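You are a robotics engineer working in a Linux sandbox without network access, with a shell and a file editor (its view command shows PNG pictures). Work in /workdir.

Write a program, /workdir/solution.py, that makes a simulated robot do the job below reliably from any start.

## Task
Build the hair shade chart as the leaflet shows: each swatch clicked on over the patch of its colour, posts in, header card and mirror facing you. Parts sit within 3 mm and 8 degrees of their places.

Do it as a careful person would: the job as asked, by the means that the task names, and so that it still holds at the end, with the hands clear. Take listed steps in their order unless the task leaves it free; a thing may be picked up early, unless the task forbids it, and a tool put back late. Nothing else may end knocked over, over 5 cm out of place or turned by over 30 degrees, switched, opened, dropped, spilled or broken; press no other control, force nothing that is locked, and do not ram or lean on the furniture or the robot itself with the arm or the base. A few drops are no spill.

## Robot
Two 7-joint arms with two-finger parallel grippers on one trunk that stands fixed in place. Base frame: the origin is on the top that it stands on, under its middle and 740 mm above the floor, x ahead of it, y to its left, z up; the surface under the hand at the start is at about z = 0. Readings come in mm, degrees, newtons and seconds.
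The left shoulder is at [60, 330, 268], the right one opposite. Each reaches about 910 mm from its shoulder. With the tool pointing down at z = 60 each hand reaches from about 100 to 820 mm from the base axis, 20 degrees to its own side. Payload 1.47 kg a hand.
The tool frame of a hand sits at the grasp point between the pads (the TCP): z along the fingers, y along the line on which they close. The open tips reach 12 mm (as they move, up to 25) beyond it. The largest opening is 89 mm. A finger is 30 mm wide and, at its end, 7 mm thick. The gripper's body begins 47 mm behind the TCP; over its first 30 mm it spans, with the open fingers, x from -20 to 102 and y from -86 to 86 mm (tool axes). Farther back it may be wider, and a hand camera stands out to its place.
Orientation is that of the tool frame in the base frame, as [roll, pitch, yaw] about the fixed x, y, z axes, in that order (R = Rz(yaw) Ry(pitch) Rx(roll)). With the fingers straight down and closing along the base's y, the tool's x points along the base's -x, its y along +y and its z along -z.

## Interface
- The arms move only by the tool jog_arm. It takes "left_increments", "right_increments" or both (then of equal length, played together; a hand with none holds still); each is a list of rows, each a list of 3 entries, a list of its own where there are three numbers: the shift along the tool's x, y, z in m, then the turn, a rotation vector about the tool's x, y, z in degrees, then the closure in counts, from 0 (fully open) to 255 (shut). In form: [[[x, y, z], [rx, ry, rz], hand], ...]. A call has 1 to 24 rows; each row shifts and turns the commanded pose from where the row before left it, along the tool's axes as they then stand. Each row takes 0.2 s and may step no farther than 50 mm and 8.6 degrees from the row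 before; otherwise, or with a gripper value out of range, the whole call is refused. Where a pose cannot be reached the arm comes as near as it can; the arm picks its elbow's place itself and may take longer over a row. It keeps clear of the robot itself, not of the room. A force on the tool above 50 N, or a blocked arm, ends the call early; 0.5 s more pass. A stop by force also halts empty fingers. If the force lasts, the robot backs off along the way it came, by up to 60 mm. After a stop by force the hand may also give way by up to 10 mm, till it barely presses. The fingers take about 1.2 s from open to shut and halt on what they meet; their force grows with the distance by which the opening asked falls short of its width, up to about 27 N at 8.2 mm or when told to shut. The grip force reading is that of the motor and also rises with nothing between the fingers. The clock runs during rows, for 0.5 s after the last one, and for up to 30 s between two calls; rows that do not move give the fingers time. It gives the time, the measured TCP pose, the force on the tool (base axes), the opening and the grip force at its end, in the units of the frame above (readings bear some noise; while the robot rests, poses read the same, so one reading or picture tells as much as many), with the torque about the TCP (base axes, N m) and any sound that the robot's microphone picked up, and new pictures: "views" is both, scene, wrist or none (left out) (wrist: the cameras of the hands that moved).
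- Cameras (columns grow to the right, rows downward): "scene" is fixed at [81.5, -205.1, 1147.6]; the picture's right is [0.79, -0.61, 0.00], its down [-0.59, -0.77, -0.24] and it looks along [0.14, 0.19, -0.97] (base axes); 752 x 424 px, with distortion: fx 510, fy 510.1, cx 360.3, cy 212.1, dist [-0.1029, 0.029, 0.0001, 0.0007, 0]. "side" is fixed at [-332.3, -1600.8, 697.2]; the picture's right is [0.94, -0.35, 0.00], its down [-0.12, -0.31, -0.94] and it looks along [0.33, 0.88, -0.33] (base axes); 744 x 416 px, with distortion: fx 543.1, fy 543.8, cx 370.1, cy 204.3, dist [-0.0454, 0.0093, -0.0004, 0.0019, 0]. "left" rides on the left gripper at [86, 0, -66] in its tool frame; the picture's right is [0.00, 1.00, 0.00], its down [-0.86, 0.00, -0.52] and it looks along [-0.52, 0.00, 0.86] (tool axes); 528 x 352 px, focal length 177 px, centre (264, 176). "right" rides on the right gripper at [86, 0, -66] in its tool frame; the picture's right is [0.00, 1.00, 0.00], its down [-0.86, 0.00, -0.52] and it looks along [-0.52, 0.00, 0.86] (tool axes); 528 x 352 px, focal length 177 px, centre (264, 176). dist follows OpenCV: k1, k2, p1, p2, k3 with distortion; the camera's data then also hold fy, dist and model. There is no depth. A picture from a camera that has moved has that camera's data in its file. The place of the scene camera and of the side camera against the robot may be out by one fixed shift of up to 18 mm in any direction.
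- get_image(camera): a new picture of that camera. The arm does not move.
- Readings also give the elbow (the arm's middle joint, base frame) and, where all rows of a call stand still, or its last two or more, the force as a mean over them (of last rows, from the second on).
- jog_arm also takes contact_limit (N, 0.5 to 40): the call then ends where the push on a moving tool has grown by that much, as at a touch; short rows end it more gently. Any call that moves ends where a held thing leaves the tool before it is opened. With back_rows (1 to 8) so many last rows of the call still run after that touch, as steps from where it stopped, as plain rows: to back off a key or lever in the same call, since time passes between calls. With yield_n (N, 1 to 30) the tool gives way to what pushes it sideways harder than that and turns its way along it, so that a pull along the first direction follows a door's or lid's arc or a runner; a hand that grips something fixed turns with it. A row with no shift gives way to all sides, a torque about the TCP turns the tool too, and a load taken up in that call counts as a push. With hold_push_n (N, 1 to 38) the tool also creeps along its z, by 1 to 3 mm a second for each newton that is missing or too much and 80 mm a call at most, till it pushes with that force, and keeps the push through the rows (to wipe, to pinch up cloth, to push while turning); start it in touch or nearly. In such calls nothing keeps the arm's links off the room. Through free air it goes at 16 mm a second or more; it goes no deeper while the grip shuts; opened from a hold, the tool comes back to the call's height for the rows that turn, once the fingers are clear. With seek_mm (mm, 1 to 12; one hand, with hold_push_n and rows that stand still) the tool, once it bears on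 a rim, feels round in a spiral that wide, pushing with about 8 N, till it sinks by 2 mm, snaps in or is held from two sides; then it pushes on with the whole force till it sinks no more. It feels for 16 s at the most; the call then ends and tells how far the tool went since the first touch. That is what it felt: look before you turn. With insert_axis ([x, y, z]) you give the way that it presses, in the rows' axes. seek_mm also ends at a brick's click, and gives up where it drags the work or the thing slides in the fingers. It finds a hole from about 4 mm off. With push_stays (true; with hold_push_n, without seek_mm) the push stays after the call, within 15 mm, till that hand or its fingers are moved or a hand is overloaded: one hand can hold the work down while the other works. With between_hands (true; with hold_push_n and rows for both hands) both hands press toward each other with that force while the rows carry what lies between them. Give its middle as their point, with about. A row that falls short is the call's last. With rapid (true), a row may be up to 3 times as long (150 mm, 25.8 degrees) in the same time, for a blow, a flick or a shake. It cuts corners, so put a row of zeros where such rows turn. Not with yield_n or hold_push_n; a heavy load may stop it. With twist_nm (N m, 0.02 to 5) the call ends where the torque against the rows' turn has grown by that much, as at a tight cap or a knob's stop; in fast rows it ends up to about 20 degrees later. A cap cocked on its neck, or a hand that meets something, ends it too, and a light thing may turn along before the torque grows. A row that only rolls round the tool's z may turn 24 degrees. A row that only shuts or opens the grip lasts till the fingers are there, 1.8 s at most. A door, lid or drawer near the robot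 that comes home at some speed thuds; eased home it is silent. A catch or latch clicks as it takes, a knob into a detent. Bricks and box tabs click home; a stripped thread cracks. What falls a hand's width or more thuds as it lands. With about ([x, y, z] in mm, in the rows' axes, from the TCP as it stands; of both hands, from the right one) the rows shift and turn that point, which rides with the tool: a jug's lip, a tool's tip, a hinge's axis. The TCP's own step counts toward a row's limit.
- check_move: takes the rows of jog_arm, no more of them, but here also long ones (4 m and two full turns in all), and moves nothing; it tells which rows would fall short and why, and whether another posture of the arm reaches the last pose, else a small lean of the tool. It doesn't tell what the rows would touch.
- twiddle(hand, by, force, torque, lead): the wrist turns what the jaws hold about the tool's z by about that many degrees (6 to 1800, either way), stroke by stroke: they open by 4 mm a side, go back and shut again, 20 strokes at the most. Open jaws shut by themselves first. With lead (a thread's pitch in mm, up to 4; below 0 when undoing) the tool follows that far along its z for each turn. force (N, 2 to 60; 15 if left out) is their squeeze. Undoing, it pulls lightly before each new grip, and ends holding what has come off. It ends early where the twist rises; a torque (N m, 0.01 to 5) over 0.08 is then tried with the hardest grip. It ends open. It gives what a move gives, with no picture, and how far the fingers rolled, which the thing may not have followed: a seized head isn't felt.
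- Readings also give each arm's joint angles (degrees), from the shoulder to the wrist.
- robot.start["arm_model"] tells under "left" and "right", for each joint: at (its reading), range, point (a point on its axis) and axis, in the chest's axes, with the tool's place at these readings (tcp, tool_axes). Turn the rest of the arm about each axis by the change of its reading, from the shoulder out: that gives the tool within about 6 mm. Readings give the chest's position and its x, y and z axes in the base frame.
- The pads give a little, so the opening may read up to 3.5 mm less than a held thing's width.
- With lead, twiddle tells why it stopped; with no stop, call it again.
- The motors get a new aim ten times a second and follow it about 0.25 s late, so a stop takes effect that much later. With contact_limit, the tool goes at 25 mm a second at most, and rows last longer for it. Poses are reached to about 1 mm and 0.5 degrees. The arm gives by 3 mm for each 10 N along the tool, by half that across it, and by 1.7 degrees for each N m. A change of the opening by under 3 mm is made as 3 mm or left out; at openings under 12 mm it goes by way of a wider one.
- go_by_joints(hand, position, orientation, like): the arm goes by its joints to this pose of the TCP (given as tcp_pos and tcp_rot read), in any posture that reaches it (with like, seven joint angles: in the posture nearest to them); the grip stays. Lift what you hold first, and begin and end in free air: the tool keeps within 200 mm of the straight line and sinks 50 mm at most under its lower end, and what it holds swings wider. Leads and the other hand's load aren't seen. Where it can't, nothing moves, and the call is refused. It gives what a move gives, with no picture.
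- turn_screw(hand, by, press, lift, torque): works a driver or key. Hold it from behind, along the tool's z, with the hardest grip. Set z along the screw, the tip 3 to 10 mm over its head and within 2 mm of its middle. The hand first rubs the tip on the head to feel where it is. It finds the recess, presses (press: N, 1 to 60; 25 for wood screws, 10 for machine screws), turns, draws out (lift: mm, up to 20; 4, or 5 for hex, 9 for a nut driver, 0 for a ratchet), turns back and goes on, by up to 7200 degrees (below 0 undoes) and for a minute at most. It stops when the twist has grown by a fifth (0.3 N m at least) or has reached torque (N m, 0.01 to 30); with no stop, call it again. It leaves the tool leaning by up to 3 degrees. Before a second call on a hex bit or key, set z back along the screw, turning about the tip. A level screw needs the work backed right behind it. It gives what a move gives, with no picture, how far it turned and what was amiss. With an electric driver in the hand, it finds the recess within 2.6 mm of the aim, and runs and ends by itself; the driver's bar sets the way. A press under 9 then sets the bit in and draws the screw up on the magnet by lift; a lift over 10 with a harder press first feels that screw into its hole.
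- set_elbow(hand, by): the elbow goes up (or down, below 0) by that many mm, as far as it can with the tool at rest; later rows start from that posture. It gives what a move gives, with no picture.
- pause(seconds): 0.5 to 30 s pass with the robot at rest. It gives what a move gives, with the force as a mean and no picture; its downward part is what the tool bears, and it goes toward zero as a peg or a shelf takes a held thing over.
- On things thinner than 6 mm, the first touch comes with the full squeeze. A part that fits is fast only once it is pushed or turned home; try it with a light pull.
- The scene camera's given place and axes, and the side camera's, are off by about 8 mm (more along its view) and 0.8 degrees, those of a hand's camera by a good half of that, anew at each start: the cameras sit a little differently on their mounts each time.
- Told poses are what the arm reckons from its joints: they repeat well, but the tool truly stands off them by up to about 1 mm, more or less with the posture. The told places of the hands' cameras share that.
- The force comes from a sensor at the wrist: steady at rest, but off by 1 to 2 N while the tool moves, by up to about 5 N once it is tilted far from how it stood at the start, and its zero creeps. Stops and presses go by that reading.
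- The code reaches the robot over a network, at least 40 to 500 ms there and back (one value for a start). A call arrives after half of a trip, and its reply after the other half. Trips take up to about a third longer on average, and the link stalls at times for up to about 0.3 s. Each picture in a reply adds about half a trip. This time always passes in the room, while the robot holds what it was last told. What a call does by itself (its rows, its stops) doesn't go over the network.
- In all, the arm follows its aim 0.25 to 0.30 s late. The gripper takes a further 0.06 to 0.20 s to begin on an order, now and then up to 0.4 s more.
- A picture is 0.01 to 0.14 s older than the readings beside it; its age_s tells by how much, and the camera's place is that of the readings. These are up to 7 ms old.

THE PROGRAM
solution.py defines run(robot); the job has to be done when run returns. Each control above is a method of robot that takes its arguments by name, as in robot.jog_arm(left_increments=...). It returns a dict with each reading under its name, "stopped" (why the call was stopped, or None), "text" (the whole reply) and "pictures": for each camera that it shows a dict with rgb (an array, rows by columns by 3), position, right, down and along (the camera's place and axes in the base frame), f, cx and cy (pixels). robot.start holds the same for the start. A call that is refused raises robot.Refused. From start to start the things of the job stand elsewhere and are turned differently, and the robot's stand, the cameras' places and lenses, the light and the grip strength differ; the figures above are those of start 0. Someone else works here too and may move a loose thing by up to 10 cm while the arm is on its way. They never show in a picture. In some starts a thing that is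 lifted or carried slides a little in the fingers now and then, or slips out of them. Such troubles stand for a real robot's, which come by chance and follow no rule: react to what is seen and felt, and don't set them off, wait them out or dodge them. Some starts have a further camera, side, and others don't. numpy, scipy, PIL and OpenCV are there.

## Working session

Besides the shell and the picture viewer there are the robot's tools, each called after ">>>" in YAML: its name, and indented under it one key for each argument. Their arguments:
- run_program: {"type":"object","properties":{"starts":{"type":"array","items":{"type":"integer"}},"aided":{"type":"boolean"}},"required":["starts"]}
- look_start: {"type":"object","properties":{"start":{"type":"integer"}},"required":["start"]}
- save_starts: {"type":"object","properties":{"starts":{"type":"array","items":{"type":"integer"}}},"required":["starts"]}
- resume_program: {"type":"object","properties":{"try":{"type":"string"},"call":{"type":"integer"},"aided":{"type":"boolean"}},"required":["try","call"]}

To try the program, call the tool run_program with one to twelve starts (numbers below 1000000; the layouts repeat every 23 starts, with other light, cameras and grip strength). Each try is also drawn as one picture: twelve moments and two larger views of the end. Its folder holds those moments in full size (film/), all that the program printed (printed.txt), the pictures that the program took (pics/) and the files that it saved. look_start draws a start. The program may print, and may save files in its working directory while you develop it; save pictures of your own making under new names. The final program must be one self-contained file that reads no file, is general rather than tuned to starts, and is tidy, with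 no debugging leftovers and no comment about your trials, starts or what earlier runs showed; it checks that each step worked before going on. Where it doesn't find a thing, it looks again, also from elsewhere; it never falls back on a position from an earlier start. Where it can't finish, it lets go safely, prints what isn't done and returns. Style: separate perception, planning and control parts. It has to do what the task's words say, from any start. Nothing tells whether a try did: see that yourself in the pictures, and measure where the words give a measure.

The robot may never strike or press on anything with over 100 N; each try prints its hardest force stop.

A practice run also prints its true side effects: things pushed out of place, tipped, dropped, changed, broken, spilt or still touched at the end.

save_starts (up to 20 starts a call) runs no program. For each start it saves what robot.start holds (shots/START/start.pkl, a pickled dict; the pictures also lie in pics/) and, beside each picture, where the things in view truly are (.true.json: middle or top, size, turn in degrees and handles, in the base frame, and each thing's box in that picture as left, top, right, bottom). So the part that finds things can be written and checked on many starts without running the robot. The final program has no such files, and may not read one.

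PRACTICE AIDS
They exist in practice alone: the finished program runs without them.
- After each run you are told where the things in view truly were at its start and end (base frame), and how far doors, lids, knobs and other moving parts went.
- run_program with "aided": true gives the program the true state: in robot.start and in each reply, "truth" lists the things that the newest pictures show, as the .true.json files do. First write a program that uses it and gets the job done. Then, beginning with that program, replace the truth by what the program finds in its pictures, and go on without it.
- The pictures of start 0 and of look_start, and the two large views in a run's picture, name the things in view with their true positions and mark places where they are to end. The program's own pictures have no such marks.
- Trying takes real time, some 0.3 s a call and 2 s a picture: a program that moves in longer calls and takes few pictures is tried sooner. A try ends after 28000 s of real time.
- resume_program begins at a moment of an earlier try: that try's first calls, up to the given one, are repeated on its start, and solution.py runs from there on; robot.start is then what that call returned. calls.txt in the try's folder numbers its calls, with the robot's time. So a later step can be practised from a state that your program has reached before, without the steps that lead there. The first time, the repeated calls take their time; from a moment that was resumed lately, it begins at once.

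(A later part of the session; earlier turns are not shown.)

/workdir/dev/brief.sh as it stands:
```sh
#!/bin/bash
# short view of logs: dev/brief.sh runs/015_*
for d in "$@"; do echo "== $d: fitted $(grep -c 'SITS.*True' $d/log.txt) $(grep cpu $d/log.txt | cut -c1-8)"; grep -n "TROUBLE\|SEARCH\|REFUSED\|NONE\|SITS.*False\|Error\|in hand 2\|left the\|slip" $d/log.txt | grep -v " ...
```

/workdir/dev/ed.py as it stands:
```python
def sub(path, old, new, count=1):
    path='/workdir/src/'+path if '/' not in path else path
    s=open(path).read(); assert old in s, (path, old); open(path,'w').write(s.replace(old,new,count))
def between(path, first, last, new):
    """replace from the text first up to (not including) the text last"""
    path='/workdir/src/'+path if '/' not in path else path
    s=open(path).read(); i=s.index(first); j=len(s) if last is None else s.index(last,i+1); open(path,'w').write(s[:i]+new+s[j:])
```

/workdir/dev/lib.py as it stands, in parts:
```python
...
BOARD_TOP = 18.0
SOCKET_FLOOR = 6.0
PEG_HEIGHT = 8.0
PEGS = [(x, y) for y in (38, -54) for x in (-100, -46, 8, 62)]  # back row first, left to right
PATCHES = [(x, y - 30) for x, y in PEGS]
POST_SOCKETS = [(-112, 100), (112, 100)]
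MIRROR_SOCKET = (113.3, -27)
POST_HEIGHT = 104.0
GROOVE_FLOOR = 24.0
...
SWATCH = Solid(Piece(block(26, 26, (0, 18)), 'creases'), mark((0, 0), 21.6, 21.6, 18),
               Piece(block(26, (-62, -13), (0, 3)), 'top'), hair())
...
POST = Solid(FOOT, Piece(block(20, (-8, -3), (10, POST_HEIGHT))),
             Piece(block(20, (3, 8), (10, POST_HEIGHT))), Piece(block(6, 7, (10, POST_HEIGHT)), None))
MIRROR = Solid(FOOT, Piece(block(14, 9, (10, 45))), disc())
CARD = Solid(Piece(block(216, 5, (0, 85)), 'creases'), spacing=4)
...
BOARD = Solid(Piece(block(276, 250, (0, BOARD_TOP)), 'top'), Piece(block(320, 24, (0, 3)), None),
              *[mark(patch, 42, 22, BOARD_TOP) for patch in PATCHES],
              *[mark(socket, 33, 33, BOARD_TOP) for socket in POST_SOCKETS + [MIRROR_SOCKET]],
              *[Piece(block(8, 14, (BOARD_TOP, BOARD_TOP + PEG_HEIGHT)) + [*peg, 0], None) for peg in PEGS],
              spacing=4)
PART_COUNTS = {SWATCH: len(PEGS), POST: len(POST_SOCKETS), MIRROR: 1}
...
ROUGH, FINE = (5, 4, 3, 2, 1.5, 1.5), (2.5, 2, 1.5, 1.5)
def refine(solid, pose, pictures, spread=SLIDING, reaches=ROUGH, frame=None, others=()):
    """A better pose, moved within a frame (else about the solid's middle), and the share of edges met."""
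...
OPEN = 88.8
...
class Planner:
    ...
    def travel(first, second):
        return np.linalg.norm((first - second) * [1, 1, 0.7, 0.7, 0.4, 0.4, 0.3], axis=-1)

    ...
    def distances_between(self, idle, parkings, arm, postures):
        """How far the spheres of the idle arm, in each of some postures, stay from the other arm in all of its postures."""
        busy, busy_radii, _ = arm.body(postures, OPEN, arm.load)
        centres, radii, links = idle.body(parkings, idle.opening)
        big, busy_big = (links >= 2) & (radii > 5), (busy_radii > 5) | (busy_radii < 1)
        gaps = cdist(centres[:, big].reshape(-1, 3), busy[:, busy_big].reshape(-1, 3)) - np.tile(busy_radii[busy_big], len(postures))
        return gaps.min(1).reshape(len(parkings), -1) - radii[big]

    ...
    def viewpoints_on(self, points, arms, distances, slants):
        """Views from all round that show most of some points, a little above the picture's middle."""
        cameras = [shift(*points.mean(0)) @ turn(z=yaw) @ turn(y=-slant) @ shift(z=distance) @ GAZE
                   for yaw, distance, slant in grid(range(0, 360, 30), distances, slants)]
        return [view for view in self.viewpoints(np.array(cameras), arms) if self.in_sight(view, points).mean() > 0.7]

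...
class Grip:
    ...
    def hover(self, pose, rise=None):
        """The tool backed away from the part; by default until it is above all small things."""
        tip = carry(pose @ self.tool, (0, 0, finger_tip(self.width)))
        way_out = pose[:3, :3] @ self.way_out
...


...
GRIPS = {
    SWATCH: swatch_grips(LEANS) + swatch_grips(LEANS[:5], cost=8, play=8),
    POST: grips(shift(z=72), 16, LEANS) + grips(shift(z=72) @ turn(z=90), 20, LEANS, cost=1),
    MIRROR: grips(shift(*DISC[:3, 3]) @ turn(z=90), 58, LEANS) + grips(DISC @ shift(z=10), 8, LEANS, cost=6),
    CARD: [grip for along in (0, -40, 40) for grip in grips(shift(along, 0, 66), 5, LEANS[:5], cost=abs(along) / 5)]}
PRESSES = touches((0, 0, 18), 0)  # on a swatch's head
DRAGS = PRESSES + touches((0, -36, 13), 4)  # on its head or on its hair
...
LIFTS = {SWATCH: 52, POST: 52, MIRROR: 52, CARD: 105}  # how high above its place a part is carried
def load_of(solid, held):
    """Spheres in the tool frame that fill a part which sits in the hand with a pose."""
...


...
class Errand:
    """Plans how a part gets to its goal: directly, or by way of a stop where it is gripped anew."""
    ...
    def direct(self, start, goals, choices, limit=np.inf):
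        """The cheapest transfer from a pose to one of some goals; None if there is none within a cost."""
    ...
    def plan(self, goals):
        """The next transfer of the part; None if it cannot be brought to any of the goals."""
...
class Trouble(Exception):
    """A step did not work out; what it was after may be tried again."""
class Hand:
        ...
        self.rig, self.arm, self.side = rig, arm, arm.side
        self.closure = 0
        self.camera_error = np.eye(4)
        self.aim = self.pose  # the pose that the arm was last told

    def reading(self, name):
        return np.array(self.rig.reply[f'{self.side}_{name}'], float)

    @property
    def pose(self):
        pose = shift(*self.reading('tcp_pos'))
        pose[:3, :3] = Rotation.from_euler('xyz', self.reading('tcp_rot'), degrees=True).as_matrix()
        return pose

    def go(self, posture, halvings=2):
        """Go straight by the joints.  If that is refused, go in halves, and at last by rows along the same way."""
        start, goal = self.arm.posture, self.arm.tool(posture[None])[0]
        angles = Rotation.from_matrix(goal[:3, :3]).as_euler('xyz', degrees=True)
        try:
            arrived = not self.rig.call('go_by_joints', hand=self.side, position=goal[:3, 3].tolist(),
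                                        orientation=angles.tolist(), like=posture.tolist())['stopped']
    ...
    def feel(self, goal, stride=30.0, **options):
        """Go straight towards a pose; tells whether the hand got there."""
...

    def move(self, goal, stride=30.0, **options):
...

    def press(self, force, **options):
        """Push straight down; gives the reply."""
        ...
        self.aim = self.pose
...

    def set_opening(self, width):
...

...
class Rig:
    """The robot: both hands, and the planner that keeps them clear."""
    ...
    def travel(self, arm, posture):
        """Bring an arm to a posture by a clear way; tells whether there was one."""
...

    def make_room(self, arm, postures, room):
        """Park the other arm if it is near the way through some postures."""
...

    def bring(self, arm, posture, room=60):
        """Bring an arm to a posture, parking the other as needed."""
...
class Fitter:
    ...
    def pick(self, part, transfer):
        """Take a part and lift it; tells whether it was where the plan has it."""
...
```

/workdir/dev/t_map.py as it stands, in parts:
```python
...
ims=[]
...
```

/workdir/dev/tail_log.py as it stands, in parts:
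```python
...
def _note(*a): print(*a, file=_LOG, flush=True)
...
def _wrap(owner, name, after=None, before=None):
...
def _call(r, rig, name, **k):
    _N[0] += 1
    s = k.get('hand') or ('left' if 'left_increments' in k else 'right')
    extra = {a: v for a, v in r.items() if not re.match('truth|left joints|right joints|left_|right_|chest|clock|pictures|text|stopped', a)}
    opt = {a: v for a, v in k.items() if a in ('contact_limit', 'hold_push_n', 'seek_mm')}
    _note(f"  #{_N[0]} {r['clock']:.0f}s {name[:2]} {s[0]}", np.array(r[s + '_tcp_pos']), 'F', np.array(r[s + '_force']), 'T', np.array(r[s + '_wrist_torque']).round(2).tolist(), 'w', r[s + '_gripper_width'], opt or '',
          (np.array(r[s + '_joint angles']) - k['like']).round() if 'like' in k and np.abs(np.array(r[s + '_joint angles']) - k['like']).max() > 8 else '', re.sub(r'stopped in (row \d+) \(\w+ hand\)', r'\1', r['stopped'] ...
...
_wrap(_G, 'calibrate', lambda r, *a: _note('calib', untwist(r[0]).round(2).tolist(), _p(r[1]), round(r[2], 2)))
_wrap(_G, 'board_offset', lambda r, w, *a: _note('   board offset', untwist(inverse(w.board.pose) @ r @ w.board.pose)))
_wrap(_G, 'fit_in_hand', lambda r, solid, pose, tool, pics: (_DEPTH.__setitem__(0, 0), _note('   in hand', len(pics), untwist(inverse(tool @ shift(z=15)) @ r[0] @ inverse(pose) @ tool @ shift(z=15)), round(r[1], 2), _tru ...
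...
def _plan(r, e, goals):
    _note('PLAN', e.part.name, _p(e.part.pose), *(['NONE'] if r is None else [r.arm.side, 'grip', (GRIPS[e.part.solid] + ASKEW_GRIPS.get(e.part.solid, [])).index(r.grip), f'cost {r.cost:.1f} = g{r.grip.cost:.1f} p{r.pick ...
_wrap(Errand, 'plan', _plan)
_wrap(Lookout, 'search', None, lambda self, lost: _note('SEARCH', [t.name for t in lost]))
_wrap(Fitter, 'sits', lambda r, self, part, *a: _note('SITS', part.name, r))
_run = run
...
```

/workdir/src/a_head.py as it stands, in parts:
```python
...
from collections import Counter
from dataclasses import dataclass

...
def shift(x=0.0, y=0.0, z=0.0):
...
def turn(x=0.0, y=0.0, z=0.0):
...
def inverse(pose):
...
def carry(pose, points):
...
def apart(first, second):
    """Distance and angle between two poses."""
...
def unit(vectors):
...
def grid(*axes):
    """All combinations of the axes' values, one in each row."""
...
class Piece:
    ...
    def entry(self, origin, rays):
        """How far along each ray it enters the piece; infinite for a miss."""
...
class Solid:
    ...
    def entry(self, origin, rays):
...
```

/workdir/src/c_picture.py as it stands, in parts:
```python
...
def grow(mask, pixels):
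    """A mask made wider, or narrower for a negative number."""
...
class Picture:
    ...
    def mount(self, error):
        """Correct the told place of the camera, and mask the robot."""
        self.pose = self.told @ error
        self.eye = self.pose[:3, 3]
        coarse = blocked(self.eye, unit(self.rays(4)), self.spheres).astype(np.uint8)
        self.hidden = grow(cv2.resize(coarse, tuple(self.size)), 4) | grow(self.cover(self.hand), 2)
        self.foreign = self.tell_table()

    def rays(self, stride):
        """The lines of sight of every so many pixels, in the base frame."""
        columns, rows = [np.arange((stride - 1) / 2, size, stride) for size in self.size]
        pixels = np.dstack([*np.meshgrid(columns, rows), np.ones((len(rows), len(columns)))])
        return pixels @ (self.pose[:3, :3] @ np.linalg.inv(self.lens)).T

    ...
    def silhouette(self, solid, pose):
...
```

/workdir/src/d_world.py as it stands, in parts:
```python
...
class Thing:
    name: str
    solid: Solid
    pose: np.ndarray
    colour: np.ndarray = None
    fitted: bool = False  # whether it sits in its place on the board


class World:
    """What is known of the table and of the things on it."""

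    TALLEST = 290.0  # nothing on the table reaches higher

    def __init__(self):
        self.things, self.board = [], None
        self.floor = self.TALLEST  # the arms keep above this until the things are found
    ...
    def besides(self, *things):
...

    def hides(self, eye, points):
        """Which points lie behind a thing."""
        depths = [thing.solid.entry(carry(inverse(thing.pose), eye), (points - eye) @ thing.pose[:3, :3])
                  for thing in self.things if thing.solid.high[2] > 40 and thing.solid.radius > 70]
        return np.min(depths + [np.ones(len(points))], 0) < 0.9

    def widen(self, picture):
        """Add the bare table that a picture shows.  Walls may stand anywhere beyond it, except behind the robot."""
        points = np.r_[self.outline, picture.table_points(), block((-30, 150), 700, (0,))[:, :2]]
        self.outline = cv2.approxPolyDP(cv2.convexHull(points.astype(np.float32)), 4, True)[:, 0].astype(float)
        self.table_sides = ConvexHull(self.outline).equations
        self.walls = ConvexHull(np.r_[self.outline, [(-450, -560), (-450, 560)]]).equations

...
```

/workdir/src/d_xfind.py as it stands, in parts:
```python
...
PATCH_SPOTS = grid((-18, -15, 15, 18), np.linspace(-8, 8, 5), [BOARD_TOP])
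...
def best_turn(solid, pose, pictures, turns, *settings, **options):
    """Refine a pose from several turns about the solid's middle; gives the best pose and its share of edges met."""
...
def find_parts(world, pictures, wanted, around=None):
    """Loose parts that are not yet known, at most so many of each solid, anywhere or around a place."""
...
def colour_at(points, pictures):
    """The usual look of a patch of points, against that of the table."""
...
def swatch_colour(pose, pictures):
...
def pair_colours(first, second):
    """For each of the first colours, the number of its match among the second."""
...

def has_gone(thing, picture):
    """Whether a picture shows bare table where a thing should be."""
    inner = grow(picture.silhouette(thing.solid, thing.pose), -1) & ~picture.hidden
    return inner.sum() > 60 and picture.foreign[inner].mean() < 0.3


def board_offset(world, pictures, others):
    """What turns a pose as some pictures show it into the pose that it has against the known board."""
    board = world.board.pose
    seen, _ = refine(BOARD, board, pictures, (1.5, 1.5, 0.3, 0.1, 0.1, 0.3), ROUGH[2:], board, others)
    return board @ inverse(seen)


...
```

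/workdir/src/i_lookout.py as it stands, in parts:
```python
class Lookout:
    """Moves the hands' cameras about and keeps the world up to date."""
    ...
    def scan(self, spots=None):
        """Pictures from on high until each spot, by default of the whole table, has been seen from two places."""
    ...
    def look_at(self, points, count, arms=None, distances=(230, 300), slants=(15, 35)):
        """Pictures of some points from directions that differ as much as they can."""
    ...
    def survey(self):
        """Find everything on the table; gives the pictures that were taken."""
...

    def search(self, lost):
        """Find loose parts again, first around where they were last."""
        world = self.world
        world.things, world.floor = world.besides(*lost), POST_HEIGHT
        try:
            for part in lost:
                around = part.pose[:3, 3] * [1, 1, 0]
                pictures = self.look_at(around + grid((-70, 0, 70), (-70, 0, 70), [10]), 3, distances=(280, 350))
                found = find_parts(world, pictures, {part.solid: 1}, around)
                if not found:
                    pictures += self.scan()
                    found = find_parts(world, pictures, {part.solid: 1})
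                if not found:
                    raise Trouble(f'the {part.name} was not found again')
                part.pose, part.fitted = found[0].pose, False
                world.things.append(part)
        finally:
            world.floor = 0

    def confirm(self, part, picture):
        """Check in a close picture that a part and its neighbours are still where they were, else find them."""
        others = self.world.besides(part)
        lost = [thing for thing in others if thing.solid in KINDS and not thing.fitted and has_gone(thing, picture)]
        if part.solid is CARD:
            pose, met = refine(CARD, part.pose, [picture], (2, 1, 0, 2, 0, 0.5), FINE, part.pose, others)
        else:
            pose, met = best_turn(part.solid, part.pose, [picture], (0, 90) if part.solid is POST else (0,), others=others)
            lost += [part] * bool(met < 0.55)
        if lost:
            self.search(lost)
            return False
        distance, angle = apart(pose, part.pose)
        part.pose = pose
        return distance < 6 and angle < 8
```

```bash
cd /workdir/dev; python - <<'EOF'
from ed import *
sub('a_head.py','from dataclasses','from contextlib import suppress\nfrom dataclasses')
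sub('c_picture.py','''        self.pose = self.told @ error
        self.eye = self.pose[:3, 3]
''','''        self.pose = self.told @ error
''')
sub('c_picture.py','''    def rays(self, stride):''','''    @property
    def eye(self):
        return self.pose[:3, 3]

    def rays(self, stride):''')
between('d_world.py','    def hides(self','    def widen','''    def hides(self, eye, points):
        """Which points lie behind a large thing."""
        large = [thing for thing in self.things if thing.solid.high[2] > 40 and thing.solid.radius > 70]
        return np.any([thing.hides(eye, points) for thing in large] + [np.zeros(len(points))], 0)

''')
sub('d_world.py','''in its place on the board
''','''in its place on the board

    @property
    def corners(self):
        return carry(self.pose, self.solid.corners)

    def hides(self, eye, points):
        """Which points lie behind the thing."""
        return self.solid.entry(carry(inverse(self.pose), eye), (points - eye) @ self.pose[:3, :3]) < 0.95
''')
between('d_xfind.py','def board_offset',None,'''def register(world, picture, *held):
    """Correct the place of a picture's camera by the board in it; gives the correction."""
    board = world.board.pose
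    seen, _ = refine(BOARD, board, [picture], (1.5, 1.5, 0.3, 0.1, 0.1, 0.3), ROUGH[2:], board, [*world.besides(world.board), *held])
    correction = board @ inverse(seen)
    picture.pose = correction @ picture.pose
    return correction


def fit_in_hand(solid, pose, tool, pictures):
    """The pose of a held part and the share of edges met.  Only two cameras can tell how it has slid."""
    pads = tool @ shift(z=15)
    if len(pictures) == 1:
        return refine(solid, pose, pictures, (1, 0.5, 0.1, 0.1, 0.1, 0.5), ROUGH[2:], pads)
    starts = [pads @ shift(z=slide) @ turn(y=swing) @ inverse(pads) @ pose for slide, swing in grid((0, 5, 10), (0, -6, 6))]
    return max((refine(solid, start, pictures, (4, 0.5, 4, 0.5, 5, 1), ROUGH, pads) for start in starts), key=lambda fit: fit[1])


def sits(world, part, pictures):
    """Whether registered pictures show a part where it was put.  One alone cannot tell its height."""
    others = [thing for thing in world.besides(part, world.board) if any(thing.hides(picture.eye, part.corners).any() for picture in pictures)]
    spread = (2, 2, 2 if len(pictures) > 1 else 0.2, 1, 1, 2)
    pose, met = refine(part.solid, part.pose, pictures, spread, ROUGH[1:], part.pose, others)
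    distance, angle = apart(pose, part.pose)
    return met > 0.4 and distance < 2.5 and angle < 5
''')
between('i_lookout.py','    def search(self, lost):',None,'''    def search(self, lost):
        """Find loose parts again, first around where they were last."""
        world, lost = self.world, list(lost)
        world.things, world.floor = world.besides(*lost), POST_HEIGHT
        pictures, around = [], lost[0].pose[:3, 3] * [1, 1, 0]
        for attempt in range(3):
            pictures += self.scan() if attempt else self.look_at(around + grid((-70, 0, 70), (-70, 0, 70), [10]), 3, distances=(280, 350))
            lost += world.missed_in(pictures)
            world.things = world.besides(*lost)
            found = find_parts(world, pictures, Counter(part.solid for part in lost), None if attempt else around)
            if len(found) == len(lost):
                break
        for part, pose in identify(lost, found, pictures):
            part.pose, part.fitted = pose, False
            world.things.append(part)
        world.floor = 0

    def confirm(self, part, picture):
        """Check in a close picture that a part and its neighbours are still where they were, else find them."""
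        others = self.world.besides(part)
        lost = self.world.missed_in([picture])
        if part.solid is CARD:
            pose, met = refine(CARD, part.pose, [picture], (2, 1, 0, 2, 0, 0.5), FINE, part.pose, others)
        else:
            pose, met = best_turn(part.solid, part.pose, [picture], (0, 90) if part.solid is POST else (0,), others=others)
            lost += [part] * bool(met < 0.55 and part not in lost)
        if lost:
            self.search(lost)
            return False
        distance, angle = apart(pose, part.pose)
        part.pose = pose
        return distance < 6 and angle < 8

    def inspect(self, parts):
        """Look at fitted parts from several sides, and find again those that do not sit in their places."""
        pictures = self.look_at(np.concatenate([part.corners for part in parts]), 3, distances=(300, 380))
        for picture in pictures:
            register(self.world, picture)
        amiss = [part for part in parts if not sits(self.world, part, pictures)]
        for part in amiss:
            part.fitted = False
        if amiss:
            self.search(amiss)
''')
sub('d_xfind.py','''def has_gone(thing, picture):
    """Whether a picture shows bare table where a thing should be."""
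    inner = grow(picture.silhouette(thing.solid, thing.pose), -1) & ~picture.hidden
    return inner.sum() > 60 and picture.foreign[inner].mean() < 0.3
''','''def identify(lost, found, pictures):
    """Pairs of a lost part and the pose of its match among some found ones."""
    costs = np.array([[1e6 * (part.solid is not other.solid) + np.linalg.norm(part.pose[:3, 3] - other.pose[:3, 3]) / 2000
                       + (np.linalg.norm((part.colour - swatch_colour(other.pose, pictures)) * [0.3, 1, 1]) if part.solid is SWATCH else 0)
                       for other in found] for part in lost])
    return [(lost[row], found[column].pose) for row, column in zip(*linear_sum_assignment(costs)) if costs[row, column] < 1e6]
''')
sub('d_world.py','''    def widen(self''','''    def missed_in(self, pictures):
        """The loose parts in whose places a picture shows bare table."""
        def gone(part, picture):
            inner = grow(picture.silhouette(part.solid, part.pose), -1) & ~picture.hidden
            return inner.sum() > 60 and picture.foreign[inner].mean() < 0.3

        return [part for part in self.things
                if part.solid in PART_COUNTS and not part.fitted and any(gone(part, picture) for picture in pictures)]

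    def widen(self''')
EOF
cat > ../src/j_job.py <<'EOF'


class Fitter:
    """Picks parts up and fits them to the board."""

    TOUCH = 5.0  # the force in N that counts as meeting something

    def __init__(self, rig, world, lookout):
        self.rig, self.planner, self.world, self.lookout = rig, rig.planner, world, lookout
        self.hand = self.part = self.grip = None  # the hand at work, if any, and what it is after
        self.held = None  # the part's pose in the tool frame

    # ---- handling

    def approach(self, part, transfer):
        """Bring the fingers down to a part; tells whether it was where the plan has it."""
        hand, grip = self.rig.hands[transfer.arm], transfer.grip
        self.rig.make_room(hand.arm, [transfer.pick.postures[0], transfer.place.postures[-1]], 100)
        hand.set_opening(grip.opening)
        self.rig.bring(hand.arm, transfer.pick.postures[0])
        if not part.fitted and not self.lookout.confirm(part, hand.picture()):
            return False
        self.hand, self.part, self.grip, self.held = hand, part, grip, inverse(grip.tool)
        hand.move(grip.hover(part.pose))
        hand.move(grip.hover(part.pose, 0 if grip.width else 4), contact_limit=self.TOUCH)
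        return True

    def lift(self):
        hand, part = self.hand, self.part
        hand.set_opening(0)
        if abs(hand.arm.opening - self.grip.width) > 2.5:
            raise Trouble(f'the fingers did not close on the {part.name}')
        self.world.things.remove(part)
        hand.arm.load = load_of(part.solid, self.held)
        self.bring_part(shift(z=LIFTS[part.solid]) @ hand.aim @ self.held, stride=15)

    def holds(self):
        return self.hand.arm.load is not None and abs(self.hand.arm.opening - self.grip.width) < 2.5

    def check_hold(self):
        self.part.pose = self.hand.pose @ self.held
        if not self.holds():
            raise Trouble(f'the {self.part.name} slipped out')

    def bring_part(self, pose, **options):
        """Move the held part straight to a pose; tells whether it got there untouched."""
        arrived = self.hand.feel(pose @ inverse(self.held), **options)
        self.check_hold()
        return arrived

    def set_down(self):
        """Lower the held part until it rests on something."""
        pose = self.hand.aim @ self.held
        self.bring_part(shift(z=-2 - carry(pose, self.part.solid.corners)[:, 2].min()) @ pose, contact_limit=3)

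    def let_go(self):
        """Open the fingers and back away from the part."""
        hand, part, grip = self.hand, self.part, self.grip
        hand.set_opening(max(grip.release, hand.arm.opening))
        if part not in self.world.things:
            self.world.things.append(part)
        hand.arm.load = self.hand = None
        hand.feel(shift(*(grip.hover(part.pose) - grip.hover(part.pose, 0))[:3, 3]) @ hand.aim)

    def give_up(self, transfer):
        """After a trouble, put back what the hand holds and get it clear."""
        if self.hand:
            self.part.pose = self.hand.pose @ self.held
            with suppress(Trouble):
                self.check_hold()
                self.bring_part(shift(z=max(0, transfer.goal[2, 3] + LIFTS[self.part.solid] - self.part.pose[2, 3])) @ self.part.pose)
                self.rig.bring(transfer.arm, transfer.pick.postures[-1])
            with suppress(Trouble):
                self.check_hold()
                self.set_down()
            self.let_go()

    def drag(self, part, goal):
        """Press on a swatch with the fingertips and draw it over the table."""
        hand = self.hand
        hand.feel(shift(z=-9) @ hand.aim, stride=2, contact_limit=3)
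        hand.feel(shift(*(goal - part.pose)[:3, 3]) @ hand.aim, stride=4, hold_push_n=5, insert_axis=(-hand.aim[2, :3]).tolist())
        part.pose = hand.pose @ self.held
        self.let_go()
        self.lookout.search([part])

    # ---- sighting

    def post_watcher(self):
        """Bring the free hand to where its camera sees the held part from the side; None if it cannot get there."""
        busy, part = self.hand.arm, self.part
        arm, closing = self.planner.other(busy), self.hand.pose[:3, 1]
        spots = carry(part.pose, part.solid.corners * [1, 1, 0.5])
        views = self.planner.viewpoints_on(spots, [arm], (200, 270, 340), (45, 60))

        def merit(view):
            sight = view.camera[:3, 3] - part.pose[:3, 3]
            return abs(unit(sight) @ closing) - np.linalg.norm(sight) / 800

        self.rig.hands[arm].set_opening(OPEN)
        for view in sorted(views, key=merit, reverse=True):
            room = self.planner.distances_between(arm, view.posture[None], busy, busy.posture[None]).min()
            if room > 45 and self.rig.travel(arm, view.posture):
                return self.rig.hands[arm]
        return None

    def sight(self, watcher=None):
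        """Measure how the held part stands to the board; tells whether it showed well."""
        part, pictures = self.part, [hand.picture() for hand in (self.hand, watcher) if hand]
        tool = [register(self.world, picture, part) for picture in pictures][0] @ self.hand.pose
        pose, met = fit_in_hand(part.solid, tool @ inverse(self.grip.tool), tool, pictures)
        if met > 0.5:
            part.pose, self.held = pose, inverse(self.hand.pose) @ pose
        return met > 0.6

    # ---- fitting

    def insert(self, goal, attempt):
        """Sight the part above its goal and make an attempt; look from two sides if one look fails."""
        watcher = None
        for number in range(3):
            if number or not self.sight():
                self.bring_part(shift(z=LIFTS[self.part.solid]) @ goal)
                watcher = watcher or self.post_watcher()
                self.sight(watcher)
            if attempt(goal):
                return
        raise Trouble(f'the {self.part.name} did not go into its place')

    def click_on(self, goal):
        """Press a swatch onto its peg; tells whether it went on."""
        self.bring_part(shift(z=PEG_HEIGHT + 2) @ goal, contact_limit=self.TOUCH)
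        self.part.clicked = 'snap' in str(self.hand.press(24, seek_mm=4).get('heard'))
        self.check_hold()
        return self.part.clicked or self.part.pose[2, 3] < goal[2, 3] + 1.5

    def press_home(self, part):
        """Press with the shut fingers on a swatch that sits on its peg but was not heard to click."""
        transfer = Errand(self.planner, part).direct(part.pose, [part.pose], PRESSES)
        if transfer and self.approach(part, transfer):
            self.hand.press(30)
            self.let_go()

    def plug_in(self, goal):
        """Lower the foot of a post or of the mirror into its socket; tells whether it went in."""
        self.bring_part(shift(z=BOARD_TOP - SOCKET_FLOOR + 8) @ goal, contact_limit=self.TOUCH)
        self.bring_part(shift(z=-3) @ goal, stride=3, contact_limit=3)
        return self.part.pose[2, 3] < goal[2, 3] + 4

    def lead_in(self, mouth, watcher):
        """Lead the card into the tops of the grooves, one corner after the other; tells whether it went freely."""
        def tipped(along, height, angle):
            return mouth @ shift(along - 108, 0, height) @ turn(y=-angle) @ shift(108)

        for height in (10, 5):
            self.bring_part(tipped(2.5, height, 4), stride=10)
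            self.sight(watcher)
        unloaded = self.hand.reading('wrist_torque')
        for step in ((2.5, -4, 4), (2.5, -9, 4), (-3, -9, 4), (-3, -9, 1.2), (-3, -9, 0), (0, -12, 0), (0, -18, 0)):
            self.bring_part(tipped(*step), stride=4, contact_limit=3)
            if np.linalg.norm(self.hand.reading('wrist_torque') - unloaded) > 0.17:
                self.bring_part(shift(z=mouth[2, 3] + 20 - self.part.pose[2, 3]) @ self.part.pose, stride=10)
                return False
        return True

    def slide_in(self, goal):
        """Bring the card down between the posts."""
        watcher = self.post_watcher()
        if not watcher:
            raise Trouble('no camera can be brought to face the header card')
        if not any(self.lead_in(goal @ shift(z=POST_HEIGHT - GROOVE_FLOOR), watcher) for _ in range(4)):
            raise Trouble('the header card did not go into the grooves')
        self.bring_part(shift(z=3) @ goal, stride=4, contact_limit=8)
        self.bring_part(shift(z=-1) @ goal, stride=2, contact_limit=2)

    def deliver(self, part, transfer, final):
        """Carry the held part to the goal of a transfer and leave it there."""
        self.rig.bring(transfer.arm, transfer.place.postures[-1])
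        self.check_hold()
        if not final:
            self.set_down()
        elif part.solid is CARD:
            self.slide_in(transfer.goal)
        else:
            self.insert(transfer.goal, self.click_on if part.solid is SWATCH else self.plug_in)
        part.pose = transfer.goal
        self.let_go()
        if final:
            picture = self.rig.hands[transfer.arm].picture()
            register(self.world, picture)
            if part.solid is not CARD and not sits(self.world, part, [picture]):
                raise Trouble(f'the {part.name} does not sit in its place')
            part.fitted = True
            if part.solid is SWATCH and not part.clicked:
                self.press_home(part)

    def fit(self, part, goals):
        """Bring a part to one of its goal poses, trying again after each trouble."""
        failed = []
        for _ in range(10):
            if part not in self.world.things:
                raise Trouble(f'the {part.name} is lost')
            transfer = Errand(self.planner, part, failed).plan(goals)
            if transfer is None:
                raise Trouble(f'no hand can bring the {part.name} to its place')
            try:
                if not self.approach(part, transfer):
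                    continue
                if transfer.grip.width:
                    self.lift()
                    self.deliver(part, transfer, any(transfer.goal is goal for goal in goals))
                else:
                    self.drag(part, transfer.goal)
            except Trouble:
                failed.append((transfer.arm, transfer.grip))
                self.give_up(transfer)
                if not part.fitted:
                    self.lookout.search([part])
            if part.fitted:
                return
        raise Trouble(f'the {part.name} could not be fitted')


# =============================================================================
# The job
# =============================================================================


def list_steps(world, pictures):
    """Each part with the poses in which it may end, in the leaflet's order."""
    board = world.board.pose
    swatches, posts, cards, mirrors = ([thing for thing in world.things if thing.solid is solid]
                                       for solid in (SWATCH, POST, CARD, MIRROR))
    patches = np.array([colour_at(carry(board, PATCH_SPOTS + [*patch, 0]), pictures) for patch in PATCHES])
    pegs = pair_colours(np.array([swatch.colour for swatch in swatches]), patches)
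    steps = []
    for peg, swatch in sorted(zip(pegs, swatches), key=lambda pair: pair[0]):
        swatch.name = f'swatch for patch {peg + 1}'
        steps.append((swatch, [board @ shift(*PEGS[peg], BOARD_TOP)]))
    posts.sort(key=lambda post: carry(inverse(board), post.pose[:3, 3])[0])
    steps += [(post, [board @ shift(*socket, SOCKET_FLOOR) @ turn(z=yaw) for yaw in (0, 180)])
              for post, socket in zip(posts, POST_SOCKETS)]
    steps += [(card, [board @ shift(0, POST_SOCKETS[0][1], SOCKET_FLOOR + GROOVE_FLOOR)]) for card in cards]
    return steps + [(mirror, [board @ shift(*MIRROR_SOCKET, SOCKET_FLOOR)]) for mirror in mirrors]


def run(robot):
    world = World()
    rig = Rig(robot, world)
    lookout = Lookout(rig, world)
    fitter = Fitter(rig, world, lookout)
    steps = list_steps(world, lookout.survey())
    for part, goals in steps:
        fitter.fit(part, goals)
    lookout.inspect([part for part, _ in steps])
EOF
python - <<'EOF'
from ed import *
sub('d_world.py','''in its place on the board
''','''in its place on the board
    clicked: bool = False  # whether it was heard to snap on
''')
T='/workdir/dev/tail_log.py'
sub(T,"_wrap(_G, 'board_offset', lambda r, w, *a: _note('   board offset'","_wrap(_G, 'register', lambda r, w, *a: _note('   board offset'")
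sub(T,"(GRIPS[e.part.solid] + ASKEW_GRIPS.get(e.part.solid, [])).index(r.grip)","(GRIPS[e.part.solid] + DRAGS).index(r.grip), '' if r.grip.width else 'DRAG'")
sub(T,"_wrap(Fitter, 'sits', lambda r, self, part, *a: _note('SITS', part.name, r))","_wrap(_G, 'sits', lambda r, w, part, pics: _note('SITS' if len(pics) == 1 else 'INSPECT', part.name, r))")
sub(T,"extra = {a: v for a, v in r.items() if not re.match('truth|left joints|right joints|left_|right_|chest|clock|pictures|text|stopped', a)}","extra = {a: v for a, v in r.items() if not re.match('truth|left joints|right joints|left_|right_|chest|clock|pictures|text|stopped', a)}")
sub('/workdir/dev/brief.sh','SITS.*False','SITS.*False\\|INSPECT.*False\\|DRAG')
EOF
cd ..; dev/build.sh dev/tail_log.py; python -c "import solution"; rm -f log.txt
```

```text
(no output)
```

>>> run_program:
  starts: [1,3,4,17]

```text
start 1: the program ran to its end; ended at 662 s after 340 calls; force stops 0; side effects: none; picture: runs/017_start1/film.png
truly, at the start (base frame, mm): grooved post middle [398.0, -362.0, 52.0], turned -40.0 degrees; grooved post middle [488.0, -67.0, 52.0], turned -31.0 degrees; header card middle [465.0, 310.0, 47.0], turned -90.0 degrees; small mirror middle [278.0, -234.0, 47.0], turned -146.0 degrees; black hair swatch middle [398.0, -237.0, 9.0], turned -144.0 degrees; brown hair swatch middle [151.0, 162.0, 9.0], turned 20.0 degrees; gold hair swatch middle [396.0, -559.0, 9.0], turned 97.0 degrees; silver hair swatch middle [387.0, 208.0, 9.0], turned 53.0 degrees; purple hair swatch middle [142.0, -176.0, 9.0], turned -10.0 degrees; red hair swatch middle [402.0, 365.0, 9.0], turned 22.0 degrees; orange hair swatch middle [138.0, -60.0, 9.0], turned -124.0 degrees; pink hair swatch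 middle [155.0, -273.0, 9.0], turned -101.0 degrees; leaflet middle [646.0, -108.0, 133.0], turned -89.0 degrees; sealed tint gloves carton middle [680.0, -550.0, 45.0], turned -82.0 degrees
truly, at the end (base frame, mm): grooved post middle [438.0, -122.0, 58.0], turned 90.0 degrees; grooved post middle [437.0, 103.0, 58.0], turned 90.0 degrees; header card middle [437.0, -9.0, 84.0], turned -90.0 degrees; small mirror middle [316.0, -123.0, 53.0], turned -90.0 degrees; black hair swatch middle [350.0, 90.0, 27.0], turned -90.0 degrees; brown hair swatch middle [350.0, 36.0, 27.0], turned -91.0 degrees; gold hair swatch middle [351.0, -18.0, 27.0], turned -91.0 degrees; silver hair swatch middle [351.0, -72.0, 27.0], turned -90.0 degrees; purple hair swatch middle [258.0, 90.0, 27.0], turned -90.0 degrees; red hair swatch middle [258.0, 36.0, 27.0], turned -90.0 degrees; orange hair swatch middle [259.0, -18.0, 27.0], turned -91.0 degrees; pink hair swatch middle [259.0, -72.0, 27.0], turned -90.0 degrees; leaflet middle [646.0, -108.0, 133.0], turned -89.0 degrees
ound)
  File "solution.py", line 1723, in g
    r = f(*a, **k)
  File "solution.py", line 1723, in g
    r = f(*a, **k)
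  File "solution.py", line 657, in find_parts
    name, heights, turns = KINDS[solid]
                           ~~~~~^^^^^^^
KeyError: <<run_path>.Solid object at 0x7fc872a83360>

start 3: the program ran to its end; ended at 907 s after 474 calls; force stops 0; side effects: none; picture: runs/017_start3/film.png
truly, at the start (base frame, mm): grooved post middle [392.0, -246.0, 52.0], turned 14.0 degrees; grooved post middle [345.0, -356.0, 52.0], turned -127.0 degrees; header card middle [415.0, 310.0, 47.0], turned -90.0 degrees; small mirror middle [273.0, -279.0, 47.0], turned 145.0 degrees; black hair swatch middle [92.0, -83.0, 9.0], turned -19.0 degrees; brown hair swatch middle [159.0, 423.0, 9.0], turned -7.0 degrees; gold hair swatch middle [454.0, -192.0, 9.0], turned 158.0 degrees; silver hair swatch middle [474.0, 91.0, 9.0], turned 12.0 degrees; purple hair swatch middle [406.0, -439.0, 9.0], turned 127.0 degrees; red hair swatch middle [170.0, 246.0, 9.0], turned 104.0 degrees; orange hair swatch middle [311.0, 292.0, 9.0], turned -34.0 degrees; pink hair swatch middle [246.0, -410.0, 9.0], turned 110.0 degrees; leaflet middle [615.0, -3.0, 133.0], turned -90.0 degrees; sealed tint gloves carton middle [630.0, -550.0, 45.0], turned -82.0 degrees
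truly, at the end (base frame, mm): grooved post middle [387.0, 102.0, 58.0], turned 90.0 degrees; grooved post middle [345.0, -356.0, 52.0], turned -127.0 degrees; header card middle [415.0, 310.0, 47.0], turned -90.0 degrees; small mirror middle [273.0, -279.0, 47.0], turned 145.0 degrees; black hair swatch middle [300.0, 90.0, 27.0], turned -90.0 degrees; brown hair swatch middle [300.0, 36.0, 27.0], turned -90.0 degrees; gold hair swatch middle [301.0, -18.0, 27.0], turned -90.0 degrees; silver hair swatch middle [301.0, -72.0, 27.0], turned -90.0 degrees; purple hair swatch middle [208.0, 90.0, 27.0], turned -90.0 degrees; red hair swatch middle [208.0, 36.0, 27.0], turned -90.0 degrees; orange hair swatch middle [209.0, -18.0, 27.0], turned -90.0 degrees; pink hair swatch middle [209.0, -72.0, 27.0], turned -90.0 degrees
l last):
  File "solution.py", line 1780, in run
    _run(robot)
    ~~~~^^^^^^^
  File "solution.py", line 1709, in run
    fitter.fit(part, goals)
    ~~~~~~~~~~^^^^^^^^^^^^^
  File "solution.py", line 1657, in fit
    raise Trouble(f'the {part.name} is lost')
<run_path>.Trouble: the post is lost

start 4: the program ran to its end; ended at 390 s after 209 calls; force stops 0; side effects: none; picture: runs/017_start4/film.png
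truly, at the start (base frame, mm): grooved post middle [164.0, -80.0, 52.0], turned -96.0 degrees; grooved post middle [350.0, -339.0, 52.0], turned -164.0 degrees; header card middle [465.0, 410.0, 47.0], turned -90.0 degrees; small mirror middle [541.0, -390.0, 47.0], turned -162.0 degrees; black hair swatch middle [411.0, -69.0, 9.0], turned 84.0 degrees; brown hair swatch middle [259.0, 300.0, 9.0], turned -67.0 degrees; gold hair swatch middle [262.0, -122.0, 9.0], turned -25.0 degrees; silver hair swatch middle [588.0, 337.0, 9.0], turned 127.0 degrees; purple hair swatch middle [349.0, -175.0, 9.0], turned 77.0 degrees; red hair swatch middle [142.0, 230.0, 9.0], turned 125.0 degrees; orange hair swatch middle [189.0, 525.0, 9.0], turned 172.0 degrees; pink hair swatch middle [466.0, -219.0, 9.0], turned -86.0 degrees; sealed tint gloves carton middle [680.0, -450.0, 45.0], turned -82.0 degrees; leaflet middle [650.0, -15.0, 133.0], turned -94.0 degrees
truly, at the end (base frame, mm): grooved post middle [164.0, -80.0, 52.0], turned -96.0 degrees; grooved post middle [350.0, -339.0, 52.0], turned -164.0 degrees; header card middle [465.0, 410.0, 47.0], turned -90.0 degrees; small mirror middle [541.0, -390.0, 47.0], turned -162.0 degrees; black hair swatch middle [350.0, 190.0, 27.0], turned -90.0 degrees; brown hair swatch middle [350.0, 136.0, 27.0], turned -90.0 degrees; gold hair swatch middle [355.0, 65.0, 27.0], turned -120.0 degrees; silver hair swatch middle [588.0, 337.0, 9.0], turned 127.0 degrees; purple hair swatch middle [348.0, -177.0, 9.0], turned 77.0 degrees; red hair swatch middle [142.0, 230.0, 9.0], turned 125.0 degrees; orange hair swatch middle [189.0, 525.0, 9.0], turned 172.0 degrees; pink hair swatch middle [466.0, -219.0, 9.0], turned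 -86.0 degrees
e "solution.py", line 1780, in run
    _run(robot)
    ~~~~^^^^^^^
  File "solution.py", line 1709, in run
    fitter.fit(part, goals)
    ~~~~~~~~~~^^^^^^^^^^^^^
  File "solution.py", line 1657, in fit
    raise Trouble(f'the {part.name} is lost')
<run_path>.Trouble: the swatch for patch 3 is lost

start 17: the program ran to its end; ended at 1572 s after 930 calls; force stops 0; side effects: none; picture: runs/017_start17/film.png
truly, at the start (base frame, mm): grooved post middle [215.0, -436.0, 52.0], turned 5.0 degrees; grooved post middle [458.0, -463.0, 52.0], turned -31.0 degrees; header card middle [465.0, 310.0, 47.0], turned -90.0 degrees; small mirror middle [174.0, -183.0, 47.0], turned 142.0 degrees; black hair swatch middle [66.0, -178.0, 9.0], turned 130.0 degrees; brown hair swatch middle [390.0, 192.0, 9.0], turned 146.0 degrees; gold hair swatch middle [311.0, -256.0, 9.0], turned -171.0 degrees; silver hair swatch middle [307.0, 307.0, 9.0], turned -29.0 degrees; purple hair swatch middle [167.0, -307.0, 9.0], turned 104.0 degrees; red hair swatch middle [558.0, 374.0, 9.0], turned -96.0 degrees; orange hair swatch middle [603.0, 266.0, 9.0], turned -119.0 degrees; pink hair swatch middle [300.0, -378.0, 9.0], turned -35.0 degrees; leaflet middle [627.0, -40.0, 133.0], turned -81.0 degrees; sealed tint gloves carton middle [680.0, -550.0, 45.0], turned -82.0 degrees
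truly, at the end (base frame, mm): grooved post middle [437.0, 103.0, 58.0], turned 90.0 degrees; grooved post middle [438.0, -122.0, 58.0], turned 90.0 degrees; header card middle [437.0, -10.0, 84.0], turned -90.0 degrees; small mirror middle [316.0, -123.0, 53.0], turned -90.0 degrees; black hair swatch middle [350.0, 90.0, 27.0], turned -90.0 degrees; brown hair swatch middle [350.0, 36.0, 27.0], turned -90.0 degrees; gold hair swatch middle [351.0, -18.0, 27.0], turned -89.0 degrees; silver hair swatch middle [351.0, -72.0, 27.0], turned -90.0 degrees; purple hair swatch middle [258.0, 90.0, 27.0], turned -90.0 degrees; red hair swatch middle [258.0, 36.0, 27.0], turned -90.0 degrees; orange hair swatch middle [259.0, -18.0, 27.0], turned -90.0 degrees; pink hair swatch middle [259.0, -72.0, 27.0], turned -90.0 degrees; leaflet middle [627.0, -40.0, 133.0], turned -81.0 degrees
ound)
  File "solution.py", line 1723, in g
    r = f(*a, **k)
  File "solution.py", line 1723, in g
    r = f(*a, **k)
  File "solution.py", line 657, in find_parts
    name, heights, turns = KINDS[solid]
                           ~~~~~^^^^^^^
KeyError: <<run_path>.Solid object at 0x7f1865143360>
```

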